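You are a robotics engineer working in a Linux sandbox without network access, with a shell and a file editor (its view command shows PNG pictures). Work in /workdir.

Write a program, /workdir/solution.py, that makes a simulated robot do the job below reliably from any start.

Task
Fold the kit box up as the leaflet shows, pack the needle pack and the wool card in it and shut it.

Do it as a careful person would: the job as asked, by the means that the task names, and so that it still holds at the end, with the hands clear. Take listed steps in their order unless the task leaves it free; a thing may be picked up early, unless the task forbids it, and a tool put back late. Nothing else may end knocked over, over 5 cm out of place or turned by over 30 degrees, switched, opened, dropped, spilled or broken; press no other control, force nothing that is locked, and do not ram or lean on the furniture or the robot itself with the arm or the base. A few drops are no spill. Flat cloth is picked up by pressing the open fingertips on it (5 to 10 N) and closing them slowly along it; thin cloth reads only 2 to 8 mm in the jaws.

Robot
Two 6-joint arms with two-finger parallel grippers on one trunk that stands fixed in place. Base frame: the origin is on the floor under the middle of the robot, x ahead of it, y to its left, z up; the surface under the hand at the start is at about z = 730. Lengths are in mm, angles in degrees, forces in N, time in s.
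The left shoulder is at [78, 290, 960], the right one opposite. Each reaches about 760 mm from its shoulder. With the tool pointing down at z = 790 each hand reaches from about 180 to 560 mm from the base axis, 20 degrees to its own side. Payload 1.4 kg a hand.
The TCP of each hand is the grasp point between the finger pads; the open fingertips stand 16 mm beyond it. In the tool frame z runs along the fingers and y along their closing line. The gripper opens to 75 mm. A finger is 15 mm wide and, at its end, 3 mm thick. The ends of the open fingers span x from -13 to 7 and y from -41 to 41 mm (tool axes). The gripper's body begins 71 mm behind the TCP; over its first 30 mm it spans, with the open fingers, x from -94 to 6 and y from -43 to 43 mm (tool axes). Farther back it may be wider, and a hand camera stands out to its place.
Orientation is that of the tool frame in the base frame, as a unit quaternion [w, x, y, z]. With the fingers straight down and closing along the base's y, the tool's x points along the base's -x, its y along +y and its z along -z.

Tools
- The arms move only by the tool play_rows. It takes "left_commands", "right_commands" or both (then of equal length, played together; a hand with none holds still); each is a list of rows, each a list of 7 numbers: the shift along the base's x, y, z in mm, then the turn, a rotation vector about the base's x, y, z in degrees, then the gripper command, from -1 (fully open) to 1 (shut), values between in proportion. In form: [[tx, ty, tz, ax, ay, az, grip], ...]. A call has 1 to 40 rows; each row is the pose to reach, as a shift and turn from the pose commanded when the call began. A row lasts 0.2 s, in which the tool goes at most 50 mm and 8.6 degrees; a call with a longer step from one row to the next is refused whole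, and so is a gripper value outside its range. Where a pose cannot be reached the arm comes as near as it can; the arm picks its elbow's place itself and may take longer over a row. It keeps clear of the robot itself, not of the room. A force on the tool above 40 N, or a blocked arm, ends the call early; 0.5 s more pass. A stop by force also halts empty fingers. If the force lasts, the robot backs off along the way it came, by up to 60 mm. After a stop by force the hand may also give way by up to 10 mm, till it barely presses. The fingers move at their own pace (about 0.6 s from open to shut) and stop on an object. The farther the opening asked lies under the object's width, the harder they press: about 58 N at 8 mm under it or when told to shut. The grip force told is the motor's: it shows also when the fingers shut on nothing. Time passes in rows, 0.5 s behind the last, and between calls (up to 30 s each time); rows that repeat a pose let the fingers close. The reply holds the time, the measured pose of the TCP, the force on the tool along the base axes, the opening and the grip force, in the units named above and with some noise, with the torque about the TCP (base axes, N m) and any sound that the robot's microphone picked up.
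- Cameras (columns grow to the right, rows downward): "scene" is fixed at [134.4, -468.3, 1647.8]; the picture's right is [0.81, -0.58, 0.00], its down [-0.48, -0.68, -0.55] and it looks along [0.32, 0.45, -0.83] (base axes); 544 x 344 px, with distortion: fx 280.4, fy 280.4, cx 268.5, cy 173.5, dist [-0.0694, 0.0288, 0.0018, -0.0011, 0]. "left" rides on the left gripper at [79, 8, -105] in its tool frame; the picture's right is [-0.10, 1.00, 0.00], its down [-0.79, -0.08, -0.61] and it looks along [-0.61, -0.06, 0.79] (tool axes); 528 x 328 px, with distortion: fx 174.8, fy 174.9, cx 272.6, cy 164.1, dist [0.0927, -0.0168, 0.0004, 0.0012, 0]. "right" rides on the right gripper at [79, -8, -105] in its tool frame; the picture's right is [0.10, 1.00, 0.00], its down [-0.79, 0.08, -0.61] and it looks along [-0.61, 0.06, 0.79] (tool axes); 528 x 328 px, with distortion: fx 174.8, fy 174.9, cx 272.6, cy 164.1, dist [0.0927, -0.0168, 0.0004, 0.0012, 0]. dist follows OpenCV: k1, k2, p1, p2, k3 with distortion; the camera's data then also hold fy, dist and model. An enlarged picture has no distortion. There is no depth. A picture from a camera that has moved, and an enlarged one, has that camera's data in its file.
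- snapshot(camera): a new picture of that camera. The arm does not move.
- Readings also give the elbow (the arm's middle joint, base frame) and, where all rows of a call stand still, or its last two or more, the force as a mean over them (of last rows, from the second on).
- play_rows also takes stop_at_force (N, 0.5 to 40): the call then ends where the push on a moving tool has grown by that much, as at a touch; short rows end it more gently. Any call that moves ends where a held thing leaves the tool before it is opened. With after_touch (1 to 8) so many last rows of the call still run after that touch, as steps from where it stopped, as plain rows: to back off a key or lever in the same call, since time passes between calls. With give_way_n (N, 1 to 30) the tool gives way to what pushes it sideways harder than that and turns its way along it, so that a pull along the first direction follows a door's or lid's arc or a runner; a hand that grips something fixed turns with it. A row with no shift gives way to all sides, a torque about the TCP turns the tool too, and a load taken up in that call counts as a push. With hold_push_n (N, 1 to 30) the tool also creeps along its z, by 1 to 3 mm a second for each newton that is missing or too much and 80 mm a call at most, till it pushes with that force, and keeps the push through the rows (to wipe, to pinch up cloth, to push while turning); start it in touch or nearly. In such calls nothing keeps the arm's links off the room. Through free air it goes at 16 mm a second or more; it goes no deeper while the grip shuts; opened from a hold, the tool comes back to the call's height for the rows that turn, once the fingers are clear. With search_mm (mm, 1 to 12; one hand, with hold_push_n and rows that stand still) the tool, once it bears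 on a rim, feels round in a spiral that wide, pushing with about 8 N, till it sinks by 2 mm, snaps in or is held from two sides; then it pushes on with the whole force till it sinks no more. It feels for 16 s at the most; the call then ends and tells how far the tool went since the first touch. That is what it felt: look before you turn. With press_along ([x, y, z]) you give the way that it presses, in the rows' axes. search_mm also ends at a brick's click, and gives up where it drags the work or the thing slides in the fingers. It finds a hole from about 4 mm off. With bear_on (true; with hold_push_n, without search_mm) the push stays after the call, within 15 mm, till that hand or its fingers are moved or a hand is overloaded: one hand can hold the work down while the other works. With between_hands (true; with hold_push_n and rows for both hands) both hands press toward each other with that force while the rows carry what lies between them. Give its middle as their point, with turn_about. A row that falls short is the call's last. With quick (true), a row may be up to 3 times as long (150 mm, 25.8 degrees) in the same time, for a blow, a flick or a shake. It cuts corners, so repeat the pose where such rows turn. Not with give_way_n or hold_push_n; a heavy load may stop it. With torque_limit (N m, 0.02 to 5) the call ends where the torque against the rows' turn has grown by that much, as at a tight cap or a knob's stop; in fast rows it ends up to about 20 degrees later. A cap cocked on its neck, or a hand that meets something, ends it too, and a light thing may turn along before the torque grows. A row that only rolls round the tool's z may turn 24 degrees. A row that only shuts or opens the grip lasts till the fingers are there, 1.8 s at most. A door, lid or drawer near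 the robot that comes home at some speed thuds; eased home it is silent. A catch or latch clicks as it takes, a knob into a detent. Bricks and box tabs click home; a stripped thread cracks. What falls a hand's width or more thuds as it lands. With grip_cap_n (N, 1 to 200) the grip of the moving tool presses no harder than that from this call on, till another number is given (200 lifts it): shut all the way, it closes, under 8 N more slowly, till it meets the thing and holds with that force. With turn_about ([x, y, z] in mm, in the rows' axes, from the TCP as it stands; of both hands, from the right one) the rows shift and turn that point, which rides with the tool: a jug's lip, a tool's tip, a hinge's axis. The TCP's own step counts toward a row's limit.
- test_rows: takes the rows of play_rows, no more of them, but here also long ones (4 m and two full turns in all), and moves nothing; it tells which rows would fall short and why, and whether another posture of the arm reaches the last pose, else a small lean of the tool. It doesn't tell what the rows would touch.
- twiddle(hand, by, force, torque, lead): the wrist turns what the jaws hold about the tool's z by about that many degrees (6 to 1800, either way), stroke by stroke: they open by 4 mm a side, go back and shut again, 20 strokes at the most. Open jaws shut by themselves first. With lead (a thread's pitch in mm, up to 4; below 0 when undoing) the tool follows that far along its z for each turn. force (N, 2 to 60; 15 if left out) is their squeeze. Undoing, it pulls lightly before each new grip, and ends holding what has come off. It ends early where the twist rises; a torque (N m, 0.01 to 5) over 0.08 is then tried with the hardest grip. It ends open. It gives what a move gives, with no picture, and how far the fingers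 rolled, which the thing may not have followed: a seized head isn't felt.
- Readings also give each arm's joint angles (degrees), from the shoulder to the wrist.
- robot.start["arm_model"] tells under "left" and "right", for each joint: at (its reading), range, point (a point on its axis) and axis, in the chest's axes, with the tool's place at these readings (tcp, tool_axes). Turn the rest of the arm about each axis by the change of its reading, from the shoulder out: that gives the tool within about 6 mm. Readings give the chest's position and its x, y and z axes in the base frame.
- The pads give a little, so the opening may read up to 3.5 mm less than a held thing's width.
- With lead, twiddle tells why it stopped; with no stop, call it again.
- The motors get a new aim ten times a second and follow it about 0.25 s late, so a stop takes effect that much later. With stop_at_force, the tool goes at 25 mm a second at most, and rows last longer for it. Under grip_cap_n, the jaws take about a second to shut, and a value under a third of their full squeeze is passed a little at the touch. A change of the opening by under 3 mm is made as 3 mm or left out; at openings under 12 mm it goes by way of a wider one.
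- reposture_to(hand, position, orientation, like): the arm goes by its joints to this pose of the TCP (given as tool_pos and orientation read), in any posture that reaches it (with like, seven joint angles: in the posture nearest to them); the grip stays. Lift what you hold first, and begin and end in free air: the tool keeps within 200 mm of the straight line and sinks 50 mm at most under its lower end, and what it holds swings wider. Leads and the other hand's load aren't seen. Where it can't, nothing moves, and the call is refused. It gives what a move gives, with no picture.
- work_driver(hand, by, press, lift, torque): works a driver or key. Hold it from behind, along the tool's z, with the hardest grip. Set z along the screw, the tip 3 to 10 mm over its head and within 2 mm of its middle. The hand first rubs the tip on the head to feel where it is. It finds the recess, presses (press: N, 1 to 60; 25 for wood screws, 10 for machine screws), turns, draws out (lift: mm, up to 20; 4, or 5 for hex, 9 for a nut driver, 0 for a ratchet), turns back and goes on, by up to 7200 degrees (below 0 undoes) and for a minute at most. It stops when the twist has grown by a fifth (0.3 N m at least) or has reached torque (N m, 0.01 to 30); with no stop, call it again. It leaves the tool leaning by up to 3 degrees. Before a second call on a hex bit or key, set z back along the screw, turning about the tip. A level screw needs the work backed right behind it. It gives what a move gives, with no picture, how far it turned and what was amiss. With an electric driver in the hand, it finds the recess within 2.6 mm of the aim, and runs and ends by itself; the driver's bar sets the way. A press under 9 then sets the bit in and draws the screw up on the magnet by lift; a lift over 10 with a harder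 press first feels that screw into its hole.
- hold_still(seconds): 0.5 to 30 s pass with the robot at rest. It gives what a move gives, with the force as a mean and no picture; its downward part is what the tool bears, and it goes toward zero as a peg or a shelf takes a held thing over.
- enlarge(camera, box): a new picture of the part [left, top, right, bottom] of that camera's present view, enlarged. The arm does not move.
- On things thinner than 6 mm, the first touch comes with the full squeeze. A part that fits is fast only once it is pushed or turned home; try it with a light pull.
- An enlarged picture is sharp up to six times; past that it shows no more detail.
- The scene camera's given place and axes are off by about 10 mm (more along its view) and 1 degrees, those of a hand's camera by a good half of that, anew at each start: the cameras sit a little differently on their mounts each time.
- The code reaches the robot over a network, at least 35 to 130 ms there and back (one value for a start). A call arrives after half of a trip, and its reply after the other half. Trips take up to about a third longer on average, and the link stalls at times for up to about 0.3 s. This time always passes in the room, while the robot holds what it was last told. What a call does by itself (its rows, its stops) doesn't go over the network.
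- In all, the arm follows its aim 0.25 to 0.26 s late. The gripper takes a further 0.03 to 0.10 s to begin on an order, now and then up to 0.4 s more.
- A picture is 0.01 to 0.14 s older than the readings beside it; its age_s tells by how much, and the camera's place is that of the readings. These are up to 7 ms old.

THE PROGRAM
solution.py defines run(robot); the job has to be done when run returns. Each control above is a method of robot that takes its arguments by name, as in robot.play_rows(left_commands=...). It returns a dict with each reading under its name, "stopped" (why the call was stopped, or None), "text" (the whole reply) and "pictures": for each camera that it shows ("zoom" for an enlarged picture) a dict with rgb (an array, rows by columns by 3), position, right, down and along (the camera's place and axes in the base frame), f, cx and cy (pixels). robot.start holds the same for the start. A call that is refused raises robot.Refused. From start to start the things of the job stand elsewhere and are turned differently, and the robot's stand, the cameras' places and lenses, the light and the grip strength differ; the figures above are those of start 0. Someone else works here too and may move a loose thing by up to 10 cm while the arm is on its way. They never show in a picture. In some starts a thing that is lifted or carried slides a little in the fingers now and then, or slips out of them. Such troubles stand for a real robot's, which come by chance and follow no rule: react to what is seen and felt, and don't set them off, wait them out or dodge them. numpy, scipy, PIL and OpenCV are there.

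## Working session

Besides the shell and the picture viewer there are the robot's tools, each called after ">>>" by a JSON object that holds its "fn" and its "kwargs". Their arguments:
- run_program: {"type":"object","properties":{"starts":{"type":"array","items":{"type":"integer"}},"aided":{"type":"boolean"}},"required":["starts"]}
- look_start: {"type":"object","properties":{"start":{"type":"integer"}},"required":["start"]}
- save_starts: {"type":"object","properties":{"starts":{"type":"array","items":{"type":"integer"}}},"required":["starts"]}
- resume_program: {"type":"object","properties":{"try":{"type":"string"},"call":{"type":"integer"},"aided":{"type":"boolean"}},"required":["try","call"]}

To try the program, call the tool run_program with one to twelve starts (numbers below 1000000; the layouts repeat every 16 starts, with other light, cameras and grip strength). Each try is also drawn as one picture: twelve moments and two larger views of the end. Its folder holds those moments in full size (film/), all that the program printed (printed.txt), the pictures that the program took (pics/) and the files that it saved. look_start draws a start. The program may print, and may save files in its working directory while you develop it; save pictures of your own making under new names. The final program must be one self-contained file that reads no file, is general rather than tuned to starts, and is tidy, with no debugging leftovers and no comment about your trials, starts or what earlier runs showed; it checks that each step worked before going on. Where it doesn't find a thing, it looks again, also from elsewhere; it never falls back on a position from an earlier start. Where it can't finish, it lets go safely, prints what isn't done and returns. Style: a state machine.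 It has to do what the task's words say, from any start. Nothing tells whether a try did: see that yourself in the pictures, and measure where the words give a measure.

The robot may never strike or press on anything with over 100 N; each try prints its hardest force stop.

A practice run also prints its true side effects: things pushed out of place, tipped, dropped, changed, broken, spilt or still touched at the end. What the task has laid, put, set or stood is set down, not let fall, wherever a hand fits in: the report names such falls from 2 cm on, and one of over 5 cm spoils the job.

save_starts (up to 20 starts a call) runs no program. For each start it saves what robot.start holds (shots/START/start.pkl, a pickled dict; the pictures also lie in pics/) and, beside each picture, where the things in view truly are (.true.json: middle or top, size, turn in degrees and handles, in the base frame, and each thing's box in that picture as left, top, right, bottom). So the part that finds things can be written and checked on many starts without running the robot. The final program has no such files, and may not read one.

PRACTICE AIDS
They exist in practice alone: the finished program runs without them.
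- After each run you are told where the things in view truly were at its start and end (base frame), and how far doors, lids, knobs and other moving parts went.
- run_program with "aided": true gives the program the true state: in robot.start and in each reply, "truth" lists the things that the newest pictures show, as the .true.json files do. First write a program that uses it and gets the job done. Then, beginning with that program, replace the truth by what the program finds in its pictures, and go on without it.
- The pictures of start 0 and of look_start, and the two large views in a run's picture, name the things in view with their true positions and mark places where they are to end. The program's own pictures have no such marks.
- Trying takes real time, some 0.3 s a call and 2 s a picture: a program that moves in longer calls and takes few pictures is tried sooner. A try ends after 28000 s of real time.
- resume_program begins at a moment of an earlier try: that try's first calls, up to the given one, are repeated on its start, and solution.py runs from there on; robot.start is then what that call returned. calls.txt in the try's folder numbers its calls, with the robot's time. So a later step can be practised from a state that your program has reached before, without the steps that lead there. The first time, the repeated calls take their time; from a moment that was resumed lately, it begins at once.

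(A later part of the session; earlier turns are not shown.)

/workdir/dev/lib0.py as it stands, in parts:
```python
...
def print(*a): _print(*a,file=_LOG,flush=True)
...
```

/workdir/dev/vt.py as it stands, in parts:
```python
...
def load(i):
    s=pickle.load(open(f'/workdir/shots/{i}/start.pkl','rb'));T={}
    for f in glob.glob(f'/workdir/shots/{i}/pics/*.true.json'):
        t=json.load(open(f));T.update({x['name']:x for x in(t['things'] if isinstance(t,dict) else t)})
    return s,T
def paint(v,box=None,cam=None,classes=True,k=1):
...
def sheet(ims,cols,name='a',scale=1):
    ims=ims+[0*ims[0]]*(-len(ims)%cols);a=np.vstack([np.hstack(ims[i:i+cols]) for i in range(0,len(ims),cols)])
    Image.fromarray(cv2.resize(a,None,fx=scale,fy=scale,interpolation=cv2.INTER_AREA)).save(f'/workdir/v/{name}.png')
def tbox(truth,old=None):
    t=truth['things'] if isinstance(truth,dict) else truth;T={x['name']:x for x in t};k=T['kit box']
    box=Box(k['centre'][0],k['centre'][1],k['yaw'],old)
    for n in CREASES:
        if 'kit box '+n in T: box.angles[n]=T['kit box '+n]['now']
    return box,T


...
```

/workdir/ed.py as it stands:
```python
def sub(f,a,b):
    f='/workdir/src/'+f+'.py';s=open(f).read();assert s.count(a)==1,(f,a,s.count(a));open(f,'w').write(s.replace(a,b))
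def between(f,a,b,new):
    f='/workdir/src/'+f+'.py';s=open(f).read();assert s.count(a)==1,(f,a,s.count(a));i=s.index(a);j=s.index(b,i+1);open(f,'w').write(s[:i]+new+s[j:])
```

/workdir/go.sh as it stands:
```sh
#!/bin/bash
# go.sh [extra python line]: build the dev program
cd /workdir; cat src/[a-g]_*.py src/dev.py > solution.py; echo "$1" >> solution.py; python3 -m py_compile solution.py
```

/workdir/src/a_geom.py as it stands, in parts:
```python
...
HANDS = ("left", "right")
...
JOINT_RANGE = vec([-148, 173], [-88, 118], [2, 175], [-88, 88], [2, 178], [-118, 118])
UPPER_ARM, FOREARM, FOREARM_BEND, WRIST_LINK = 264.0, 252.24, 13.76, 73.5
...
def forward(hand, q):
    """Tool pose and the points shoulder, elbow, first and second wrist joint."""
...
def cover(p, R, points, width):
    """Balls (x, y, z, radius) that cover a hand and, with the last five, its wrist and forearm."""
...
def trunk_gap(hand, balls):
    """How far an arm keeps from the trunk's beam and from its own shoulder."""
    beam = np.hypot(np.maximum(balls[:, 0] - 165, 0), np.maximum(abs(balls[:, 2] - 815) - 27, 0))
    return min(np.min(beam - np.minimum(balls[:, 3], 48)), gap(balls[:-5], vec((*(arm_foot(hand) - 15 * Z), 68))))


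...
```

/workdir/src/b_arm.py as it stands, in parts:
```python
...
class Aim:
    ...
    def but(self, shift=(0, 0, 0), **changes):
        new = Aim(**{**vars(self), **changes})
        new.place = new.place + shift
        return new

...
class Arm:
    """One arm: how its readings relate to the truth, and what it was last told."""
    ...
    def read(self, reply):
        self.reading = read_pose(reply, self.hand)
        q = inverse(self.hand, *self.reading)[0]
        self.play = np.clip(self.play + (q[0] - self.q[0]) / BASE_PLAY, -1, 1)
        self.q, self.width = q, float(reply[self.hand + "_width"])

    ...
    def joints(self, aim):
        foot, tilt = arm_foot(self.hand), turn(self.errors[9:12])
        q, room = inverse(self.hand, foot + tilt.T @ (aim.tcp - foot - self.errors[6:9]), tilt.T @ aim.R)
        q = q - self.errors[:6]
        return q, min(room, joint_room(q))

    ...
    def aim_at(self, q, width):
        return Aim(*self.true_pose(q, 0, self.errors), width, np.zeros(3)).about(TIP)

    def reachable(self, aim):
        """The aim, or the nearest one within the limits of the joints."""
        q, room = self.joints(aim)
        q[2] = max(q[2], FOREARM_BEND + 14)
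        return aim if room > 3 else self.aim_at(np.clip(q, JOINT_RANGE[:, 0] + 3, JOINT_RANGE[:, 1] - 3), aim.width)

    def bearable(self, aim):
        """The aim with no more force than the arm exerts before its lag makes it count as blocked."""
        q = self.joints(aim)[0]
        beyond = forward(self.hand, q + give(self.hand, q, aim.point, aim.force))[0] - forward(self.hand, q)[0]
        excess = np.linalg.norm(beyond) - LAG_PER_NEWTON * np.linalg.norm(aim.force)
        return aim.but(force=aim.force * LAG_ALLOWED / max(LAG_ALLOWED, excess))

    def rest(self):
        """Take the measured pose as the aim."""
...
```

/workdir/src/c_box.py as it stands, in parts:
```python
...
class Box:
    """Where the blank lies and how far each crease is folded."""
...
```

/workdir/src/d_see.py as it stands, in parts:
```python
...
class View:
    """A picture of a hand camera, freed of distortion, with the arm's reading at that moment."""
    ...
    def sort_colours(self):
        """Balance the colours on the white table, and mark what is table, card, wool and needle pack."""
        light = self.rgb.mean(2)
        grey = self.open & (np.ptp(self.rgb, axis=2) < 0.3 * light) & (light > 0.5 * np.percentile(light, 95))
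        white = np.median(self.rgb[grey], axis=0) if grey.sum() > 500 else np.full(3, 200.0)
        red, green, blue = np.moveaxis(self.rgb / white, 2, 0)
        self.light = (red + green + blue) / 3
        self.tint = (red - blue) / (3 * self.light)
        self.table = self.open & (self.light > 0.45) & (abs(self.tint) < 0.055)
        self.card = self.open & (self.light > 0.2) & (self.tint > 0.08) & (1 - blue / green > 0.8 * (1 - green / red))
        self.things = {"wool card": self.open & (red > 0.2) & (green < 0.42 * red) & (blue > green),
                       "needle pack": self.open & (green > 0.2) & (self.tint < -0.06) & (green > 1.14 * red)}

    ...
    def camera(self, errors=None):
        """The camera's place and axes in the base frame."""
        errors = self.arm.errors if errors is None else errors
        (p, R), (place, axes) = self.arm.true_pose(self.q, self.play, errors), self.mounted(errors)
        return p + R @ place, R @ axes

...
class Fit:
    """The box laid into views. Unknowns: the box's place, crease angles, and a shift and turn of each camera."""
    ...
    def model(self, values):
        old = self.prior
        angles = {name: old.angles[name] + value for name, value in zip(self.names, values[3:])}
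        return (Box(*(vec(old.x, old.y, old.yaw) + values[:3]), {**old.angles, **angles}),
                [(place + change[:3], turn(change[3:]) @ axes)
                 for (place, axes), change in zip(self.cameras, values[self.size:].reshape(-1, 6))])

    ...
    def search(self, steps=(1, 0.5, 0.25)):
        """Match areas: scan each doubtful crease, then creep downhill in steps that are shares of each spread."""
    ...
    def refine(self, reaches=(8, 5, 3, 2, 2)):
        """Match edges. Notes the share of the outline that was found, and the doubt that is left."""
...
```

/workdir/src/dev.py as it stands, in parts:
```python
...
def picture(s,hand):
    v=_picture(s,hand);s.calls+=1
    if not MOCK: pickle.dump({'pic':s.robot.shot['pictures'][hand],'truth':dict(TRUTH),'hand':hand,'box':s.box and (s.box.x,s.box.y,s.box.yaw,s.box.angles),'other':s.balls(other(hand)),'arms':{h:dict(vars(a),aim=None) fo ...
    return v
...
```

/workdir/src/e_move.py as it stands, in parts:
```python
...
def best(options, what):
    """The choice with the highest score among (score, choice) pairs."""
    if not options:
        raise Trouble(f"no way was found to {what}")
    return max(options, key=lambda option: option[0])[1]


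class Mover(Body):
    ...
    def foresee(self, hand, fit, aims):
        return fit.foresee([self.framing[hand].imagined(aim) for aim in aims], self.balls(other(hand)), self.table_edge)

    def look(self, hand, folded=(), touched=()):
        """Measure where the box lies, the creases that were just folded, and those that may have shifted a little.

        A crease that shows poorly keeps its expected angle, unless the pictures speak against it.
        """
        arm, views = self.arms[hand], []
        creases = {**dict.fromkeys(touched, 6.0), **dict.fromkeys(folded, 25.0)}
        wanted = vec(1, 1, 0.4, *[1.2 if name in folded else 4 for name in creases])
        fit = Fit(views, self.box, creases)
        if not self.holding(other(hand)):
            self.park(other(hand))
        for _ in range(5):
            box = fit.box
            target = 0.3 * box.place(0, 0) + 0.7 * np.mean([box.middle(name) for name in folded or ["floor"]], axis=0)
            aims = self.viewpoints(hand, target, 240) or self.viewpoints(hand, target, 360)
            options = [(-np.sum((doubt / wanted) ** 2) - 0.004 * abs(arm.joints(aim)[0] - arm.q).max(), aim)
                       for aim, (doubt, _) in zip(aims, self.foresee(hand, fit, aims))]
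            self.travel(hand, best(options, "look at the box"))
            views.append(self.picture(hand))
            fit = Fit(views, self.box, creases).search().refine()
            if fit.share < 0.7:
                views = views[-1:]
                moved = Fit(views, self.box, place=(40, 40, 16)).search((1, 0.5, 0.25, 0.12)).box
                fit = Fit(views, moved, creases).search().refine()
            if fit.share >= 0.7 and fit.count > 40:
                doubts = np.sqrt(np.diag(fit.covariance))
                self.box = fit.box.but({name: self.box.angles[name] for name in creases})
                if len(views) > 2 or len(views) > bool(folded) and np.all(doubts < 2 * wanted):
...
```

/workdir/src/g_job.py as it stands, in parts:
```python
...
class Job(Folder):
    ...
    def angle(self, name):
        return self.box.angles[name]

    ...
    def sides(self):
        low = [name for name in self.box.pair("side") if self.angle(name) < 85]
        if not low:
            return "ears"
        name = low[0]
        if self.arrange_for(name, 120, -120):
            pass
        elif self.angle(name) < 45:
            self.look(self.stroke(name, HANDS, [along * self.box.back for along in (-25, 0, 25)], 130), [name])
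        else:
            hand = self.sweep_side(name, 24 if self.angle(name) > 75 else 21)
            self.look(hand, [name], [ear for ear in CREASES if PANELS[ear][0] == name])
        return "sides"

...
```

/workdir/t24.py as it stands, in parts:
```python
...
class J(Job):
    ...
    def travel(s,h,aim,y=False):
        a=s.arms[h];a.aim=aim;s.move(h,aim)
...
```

```bash
cd /workdir && cat > t16.py <<'EOF'
exec(open('dev/vt.py').read())
run=sys.argv[1];ims=[];CL='c' in sys.argv
for n in [a for a in sys.argv[2:] if a!='c']:
    f=sorted(x for x in glob.glob(f'runs/{run}*/p*.pkl') if int(x[-8:-4])>=int(n))[0]
    d=pickle.load(open(f,'rb'));a=Arm.__new__(Arm);vars(a).update(d['arms'][d['hand']]);v=View(a,d['pic'],d['other']);B=Box(*d['box']);T=tbox(list(d['truth'].values()),B.angles)[0]
    B=Box(B.x,B.y,B.yaw,T.angles);F=Fit([v],B).search().refine();box,c=F.model(F.values);print(f,round(F.share,2),F.count,v.camera()[0])
    ims+=[paint(v,box,c[0],False)]+[paint(v)]*CL
sheet(ims,2 if CL else 3 if len(ims)>4 else 2)
EOF
python3 t16.py 072_start8 73 75 77 79 81 92
```

```text
runs/072_start8/p0073.pkl 1.0 2 [384.8  18.4 920.9]
runs/072_start8/p0075.pkl 1.0 3 [384.6  18.7 920.9]
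runs/072_start8/p0077.pkl 1.0 3 [384.6  18.9 920.6]
runs/072_start8/p0079.pkl 1.0 5 [384.5  18.8 920.7]
runs/072_start8/p0081.pkl 1.0 21 [384.5  19.1 920.5]
runs/072_start8/p0092.pkl 1.0 4 [384.2  19.5 921.7]
```

View /workdir/v/a.png

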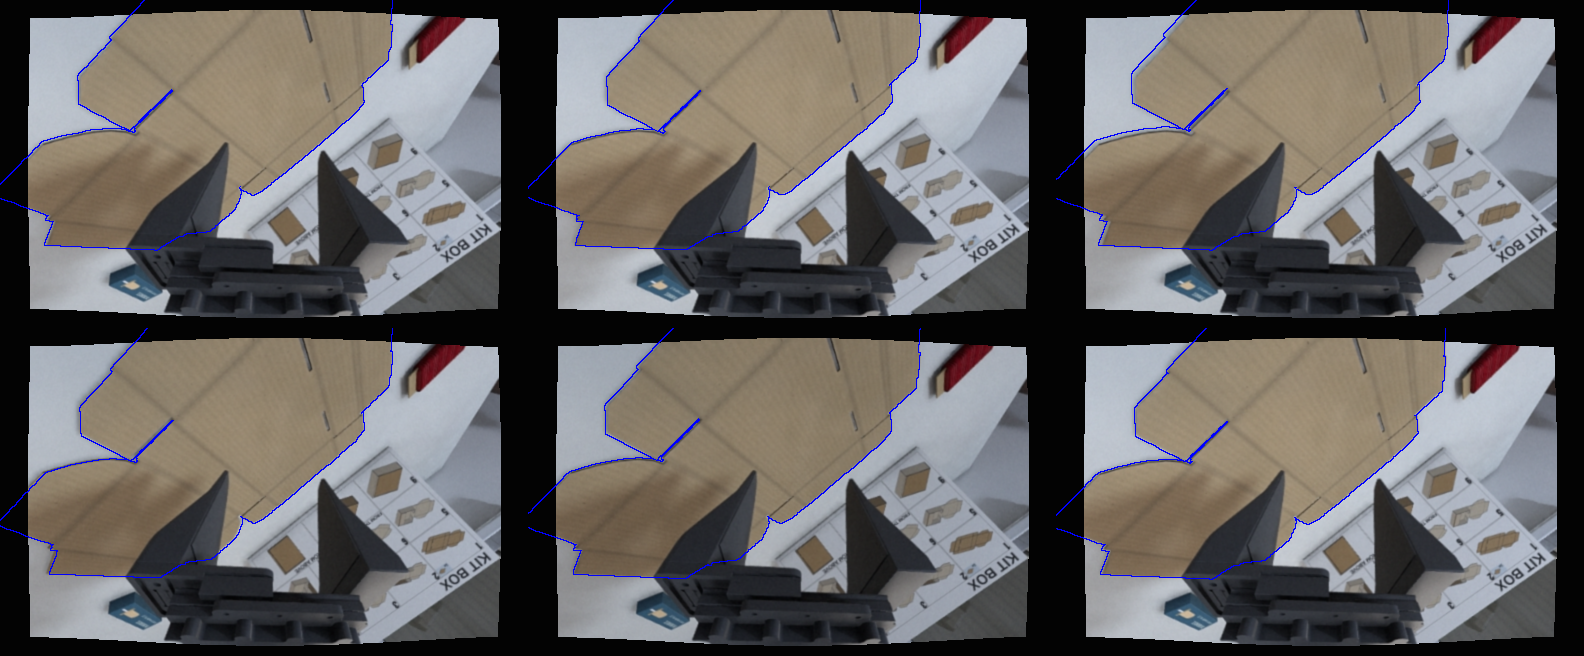

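```bash
cd /workdir && python3 - <<'EOF'
from ed import *
sub('d_see','''        white = np.median(self.rgb[grey], axis=0) if grey.sum() > 500 else np.full(3, 200.0)
''','''        white = np.full(3, 200.0)
        if grey.sum() > 500:
            warmth = (self.rgb[..., 0] - self.rgb[..., 2]) / (3 * light)
            white = np.median(self.rgb[grey & (warmth < np.percentile(warmth[grey], 12) + 0.04)], axis=0)
        self.white = white
''')
EOF
cat > t25.py <<'EOF'
exec(open('dev/vt.py').read())
import sys
for run in sys.argv[1:]:
  W={h:[] for h in HANDS}
  for f in sorted(glob.glob(f'runs/{run}*/p*.pkl')):
    if 'probe' in f: continue
    d=pickle.load(open(f,'rb'));a=Arm.__new__(Arm);vars(a).update(d['arms'][d['hand']]);v=View(a,d['pic'],d['other']);w=v.white
    W[d['hand']].append((100*(w[0]-w[2])/w.sum(),w.mean(),100*np.median(v.tint[v.card]) if v.card.any() else 0))
  for h in HANDS:
    w=np.array(W[h]);print(run,h,len(w),'warm',np.percentile(w[:,0],[0,10,50,90,100]),'light',np.percentile(w[:,1],[0,10,50,90,100]),'card tint',np.percentile(w[:,2],[0,10,50,90,100]))
EOF
python3 t25.py 072_start8 072_start15; python3 t16.py 072_start8 73 c 16 18 50
```

```text
072_start8 left 19 warm [-1.5 -0.9 -0.5  0.   0.2] light [166.5 172.6 189.  213.2 215.3] card tint [11.4 11.8 12.4 12.6 16.3]
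072_start8 right 27 warm [-3.9 -3.5 -3.4 -2.4 -2.4] light [164.7 171.2 186.6 195.6 204.4] card tint [11.8 12.3 12.7 12.9 13.4]
072_start15 left 46 warm [-0.4 -0.1  0.1  1.4  2.2] light [131.2 141.5 152.5 173.4 207.1] card tint [12.5 14.8 16.1 16.6 17. ]
072_start15 right 16 warm [2.  2.2 3.  4.6 5.1] light [137.4 142.2 157.4 173.  184.4] card tint [12.7 13.6 15.7 17.2 23. ]
runs/072_start8/p0073.pkl 1.0 147 [384.8  18.4 920.9]
runs/072_start8/p0016.pkl 0.36 59 [476.9 320.  872.3]
runs/072_start8/p0018.pkl 0.99 191 [314.2 302.1 847. ]
runs/072_start8/p0050.pkl 0.99 238 [ 559.  -392.5  892.9]
```

View /workdir/v/a.png

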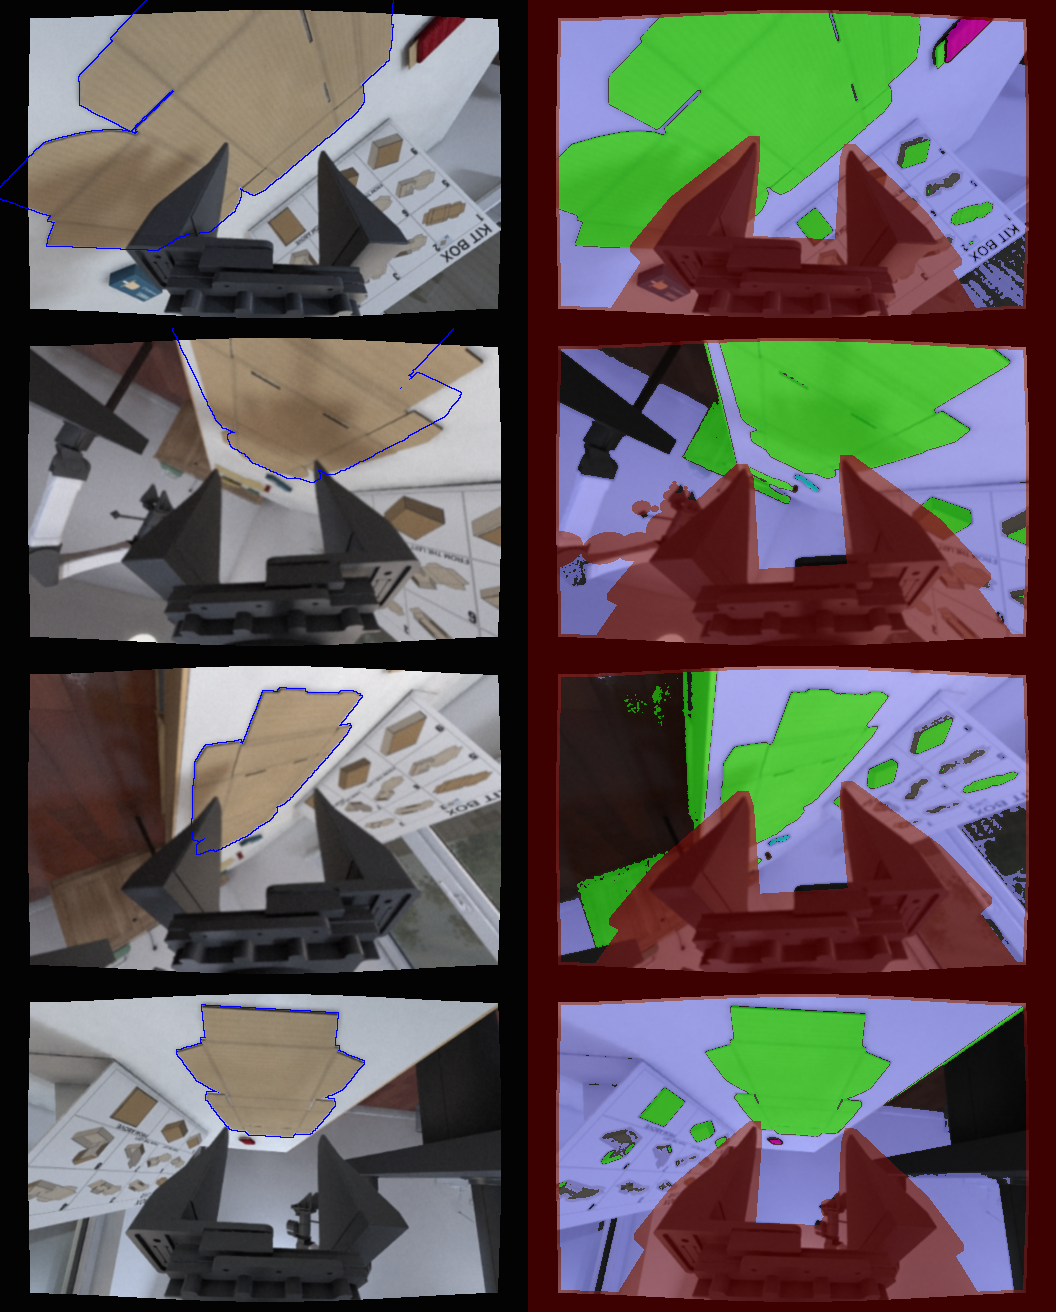

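```bash
cd /workdir && python3 - <<'EOF'
from ed import *
sub('d_see','        self.white = white\n','')
between('b_arm','    def reachable(self, aim):','    def bearable(','''    def reachable(self, aim):
        """The aim, or one near it that is within the limits of the joints and off the trunk."""
        for _ in range(12):
            q, room = self.joints(aim)
            if room < 3:
                q[2] = max(q[2], FOREARM_BEND + 14)
                q = np.clip(q, JOINT_RANGE[:, 0] + 3, JOINT_RANGE[:, 1] - 3)
                aim = self.aim_at(q, aim.width)
            if trunk_gap(self.hand, cover(*forward(self.hand, q), aim.width)) > 8:
                break
            aim = aim.but(8 * X + 5 * Z)
        return aim

''')
sub('e_move','''            options = [(-np.sum((doubt / wanted) ** 2) - 0.004 * abs(arm.joints(aim)[0] - arm.q).max(), aim)
                       for aim, (doubt, _) in zip(aims, self.foresee(hand, fit, aims))]
            self.travel(hand, best(options, "look at the box"))
            views.append(self.picture(hand))
''','''            aims = [aim for aim in aims if all(abs(arm.joints(aim)[0] - q).max() > 12 for q in tried)] or aims
            options = [(-np.sum((doubt / wanted) ** 2) - 0.004 * abs(arm.joints(aim)[0] - arm.q).max(), aim)
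                       for aim, (doubt, _) in zip(aims, self.foresee(hand, fit, aims))]
            self.travel(hand, best(options, "look at the box"))
            views.append(self.picture(hand))
            tried.append(arm.q)
''')
sub('e_move','arm, views = self.arms[hand], []','arm, views, tried = self.arms[hand], [], []')
sub('g_job','24 if self.angle(name) > 75 else 21','25 if self.angle(name) > 75 else 23')
EOF
./go.sh "STOP_AT='lid_creases'"; grep STATE runs/072_start15/calls_log.txt | tail -2; tail -n 3 runs/072_start15/calls.txt
```

```text
STATE ears 500 1006.0
STATE front_wall 500 1006.0
498 1003.6 s snapshot
499 1006.0 s play_rows
500 1006.1 s snapshot
```

```bash
cd /workdir && ls && wc -l src/*.py && cat go.sh mk.sh && cat src/dev.py
```

```text
__pycache__
cal.pkl
cal2.pkl
dev
ed.py
geo.py
go.sh
last.sh
lg.sh
log.txt
mk.sh
mock.py
mont.py
old
pics
rs.sh
runs
shots
solution.py
src
start0
t.py
t10.py
t11.py
t12.py
t13.py
t14.py
t15.py
t16.py
t2.py
t20.py
t21.py
t22.py
t23.py
t24.py
t25.py
t3.py
t4.py
t5.py
t6.py
t7.py
t8.py
t9.py
v
   193 src/a_geom.py
   229 src/b_arm.py
   171 src/c_box.py
   342 src/d_see.py
   112 src/dev.py
   164 src/e_move.py
   426 src/f_fold.py
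   399 src/g_job.py
  2036 total
#!/bin/bash
# go.sh [extra python line]: build the dev program
cd /workdir; cat src/[a-g]_*.py src/dev.py > solution.py; echo "$1" >> solution.py; python3 -m py_compile solution.py
#!/bin/bash
cd /workdir; ./go.sh; export OMP_NUM_THREADS=1 OPENBLAS_NUM_THREADS=1
echo "$@" | tr ' ' '\n' | xargs -P2 -I{} sh -c 'python3 mock.py {} > /tmp/o{} 2>&1'
for n in "$@"; do echo "--- $n $(tail -n 2 /tmp/o$n | tr '\n' ' ' | cut -c1-150) $(grep 'slide to\|shove' /tmp/mk$n/log.txt | sed 's/.*slide to //;s/array//' | tr -d '\n')"; grep "!!\|TROUBLE" /tmp/mk$n/log.txt | cut -c1-170 | awk '!s[$0]++' | head -${MAXL:-8}; done


# ================================================================ DEV ONLY
import pickle,os,glob,time as _time,traceback,sys as _sys
from PIL import Image
np.set_printoptions(precision=1,suppress=True,linewidth=220)
MOCK=os.getcwd().startswith('/tmp/mk')
_LOG=open('log.txt','w');_V=open('calls_log.txt','w')
def log(*a): print(*a,file=_LOG,flush=True);print(*a,file=_V,flush=True)
def vlog(*a): print(*a,file=_V,flush=True)
def things(r):
    t=r.get('truth') or [];t=t['things'] if isinstance(t,dict) else t
    return {x['name']:x for x in t}
def ab(n): return ''.join(w[0] for w in n.split())
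TRUTH={}
def tstr(names=None):
    k=TRUTH.get('kit box')
    if not k: return ''
    return f"{[int(x) for x in k['centre'][:2]]} {k.get('yaw')} t{k.get('tilt')} "+' '.join(ab(n[8:])+'='+str(round(x['now'])) for n,x in sorted(TRUTH.items()) if 'now' in x and abs(x['now'])>2.5 and (names is None or n[8:] in names))
_take=Body.take
def take(s,r):
    s.calls=getattr(s,'calls',0)+1;s.now=r.get('time_s');s.last=r
    TRUTH.update(things(r))
    odd=[l for l in r['text'].split('\n') if l and not l.startswith(('time_s','left_','right_','chest ','left joints allow','right joints allow','taken','stops so far','stopped','picture'))]
    out=_take(s,r)
    st=[f for f in traceback.extract_stack() if f.name not in('take','play','move','move_both','<listcomp>','w','grip','wait','work')];where='/'.join(f.name for f in st[-2:])+':'+str(st[-1].lineno)
    if (odd or r.get('stopped')) : (vlog if 'left the tool' in str(r.get('stopped')) else log)('  NOTE',where,(r.get('stopped') or '')[11:70],*[o[:110] for o in odd])
    if s.box and not MOCK:
        B=turn(Z*s.box.yaw);h=[h for h in HANDS if np.linalg.norm(s.arms[h].place()[:2]-(s.box.x,s.box.y))<380 and s.arms[h].place()[2]<920]
        vlog(f'   #{s.calls}',where,*[f"{x[0]}{(s.arms[x].place(s.arms[x].aim.point)-s.box.place(0,0))@B} m{s.arms[x].miss()[0]@B} w{s.arms[x].width:.1f}" for x in h],'|',tstr())
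    return out
Body.take=take
_picture=Mover.picture
class Spy:
    def __init__(s,r): s.r=r
    def __getattr__(s,n): return getattr(s.r,n)
    def snapshot(s,**k):
        s.shot=s.r.snapshot(**k);TRUTH.update(things(s.shot));return s.shot
def picture(s,hand):
    v=_picture(s,hand);s.calls+=1
    if not MOCK: pickle.dump({'pic':s.robot.shot['pictures'][hand],'truth':dict(TRUTH),'hand':hand,'box':s.box and (s.box.x,s.box.y,s.box.yaw,s.box.angles),'other':s.balls(other(hand)),'arms':{h:dict(vars(a),aim=None) for h,a in s.arms.items()}},open(f'p{s.calls:04d}.pkl','wb'))
    return v
Mover.picture=picture
def wrap(cls,name,after):
    f=getattr(cls,name)
    def w(s,*a,**k):
        c=getattr(s,'calls',0);r=f(s,*a,**k);after(s,r,c,*a,**k);return r
    setattr(cls,name,w)
def after_look(s,r,c,hand,folded=(),touched=()):
    b=s.box;k=TRUTH.get('kit box');T=lambda n:TRUTH.get('kit box '+n,{}).get('now',np.nan)
    e=f"err{vec(b.x-k['centre'][0],b.y-k['centre'][1],wrapped(b.yaw-k['yaw']))}" if k and not MOCK else ''
    log(f'  see {hand[0]} ({b.x:.0f},{b.y:.0f},{b.yaw:.0f})',e,*[f"{ab(n)}={b.angles[n]:.0f}"+(f"/{T(n):.0f}" if e else '') for n in(*folded,*touched)],f'q{FIT.share:.2f}/{FIT.count}/{len(FIT.views)}')
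wrap(Mover,'look',after_look)
def keep_fit(s,*a,**k):
    global FIT;FIT=s
wrap(Fit,'refine',keep_fit)
wrap(Folder,'plan_stroke',lambda s,r,c,name,*a:log(f"  stroke {ab(name)} {r[0][0]} cam{(r[1].side@(s.box.back+s.box.away)):+.0f} tilt{r[1].tilt} roll{r[1].roll:.0f} d{r[1].foot:.0f} peak{r[1].peak:.0f} N{min(-s.arms[r[0]].bearable(x).force[2] for x in r[1].way):.0f} room{s.arms[r[0]].room([s.arms[r[0]].bearable(x) for x in r[1].way]):.0f}"))
wrap(Folder,'slide',lambda s,r,c,g:log(f'  slide to ({g.x:.0f},{g.y:.0f},{g.yaw:.0f})'))
for _n in('sweep_side','fold_ear','pull_front','bend_wall_top','lock_front','lift_lid','sweep_lid','shut_lid'): wrap(Folder,_n,lambda s,r,c,*a,_n=_n:log(' ',_n,f'#{c}-{s.calls}'))
def after_locate(s,r,c,name,hints):
    t=TRUTH.get(name);log('  found',name,r.place[:2],round(r.heading),t and vec(*(r.place[:2]-t['centre'][:2]),(r.heading-t['yaw']+90)%180-90),f'calls {s.calls-c}')
wrap(Job,'locate',after_locate)
wrap(Job,'plan_shove',lambda s,r,c,name,l:log('  shove',name,r and (r[0],r[2])))
wrap(Job,'plan_transfer',lambda s,r,c,name,p:log('  transfer',name,r[0],r[1].R[:,2]*10))
wrap(Job,'lies_inside',lambda s,r,c,name:log('  inside',name,r,TRUTH.get(name)and(TRUTH[name]['centre'],TRUTH[name]['yaw'],TRUTH[name]['tilt'])))
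_solve=Calibration.solve
def solve(s):
    m=_solve(s)
    if len(s.apexes)==2: log('  calib',len(m),m)
    return m
Calibration.solve=solve
wrap(Job,'calibrate',lambda s,r,c:log('  edge',s.table_edge,'far',round(s.far_limit),r,vec(s.box.x,s.box.y,s.box.yaw),tstr()))
def plain(o):
    if isinstance(o,(Aim,Arm,Box,View)): return ('OBJ',type(o).__name__,{k:plain(v) for k,v in vars(o).items() if k not in('frames','rim','cloud','standing','rgb','light','tint','things','table','card')})
    if isinstance(o,Patch): return ('PATCH',tuple(o))
    if type(o) is dict: return {k:plain(v) for k,v in o.items()}
    return o
def unplain(o):
    if type(o) is tuple and len(o) and isinstance(o[0],str):
        if o[0]=='PATCH': return Patch(*o[1])
        x=globals()[o[1]].__new__(globals()[o[1]]);vars(x).update(unplain(o[2]));return x
    if type(o) is dict: return {k:unplain(v) for k,v in o.items()}
    return o
class Stop(BaseException): pass
STOP_AT=None;MAXV={};CHANGE=lambda s:None
def state_hook(name):
    f=getattr(Job,name)
    def w(s):
        if s.visits[name]==1: log(f'== {name} #{getattr(s,"calls",0)} t={getattr(s,"now",0)} real={_time.time()-T0:.0f}',tstr())
        if name not in('find_blank','calibrate','find_things','make_room') and not MOCK:
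            pickle.dump((plain({k:v for k,v in vars(s).items() if k not in('robot','calibration','survey','last')}),dict(TRUTH)),open(f'st_{s.now:.1f}.pkl','wb'));vlog('STATE',name,s.calls,s.now)
        if name==STOP_AT or s.visits[name]>MAXV.get(name,99): raise Stop
        try: return f(s)
        except Exception as e:
            log('  TROUBLE',repr(e),[f'{x.name}:{x.lineno}' for x in traceback.extract_tb(e.__traceback__)][1:]);raise
    setattr(Job,name,w)
for _n in STATES: state_hook(_n)
T0=_time.time()
def run(robot):
    global JOB
    JOB=job=Job(Spy(robot));TRUTH.update(things(robot.start));t=robot.start['time_s']
    if t>0:
        for f in sorted(glob.glob(f'/workdir/runs/*/st_{t:.1f}.pkl')):
            d,T=pickle.load(open(f,'rb'));d=unplain(d)
            if np.linalg.norm(d['arms']['left'].reading[0]-robot.start['left_tool_pos'])<2: break
        else: raise RuntimeError(f'no state for {t}')
        vars(job).update(d);TRUTH.update(T);job.visits.clear();log('resumed',f)
        for h in HANDS: job.framing[h].arm=job.arms[h];vars(job.arms[h]).setdefault('unsure',False)
        CHANGE(job)
    try: job.run()
    except Stop: pass
    log('END',job.state,f'#{job.calls} t={job.now} real={_time.time()-T0:.0f}',tstr(),*[(TRUTH[n]['centre'],TRUTH[n]['yaw']) for n in THINGS if n in TRUTH and not MOCK])
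```

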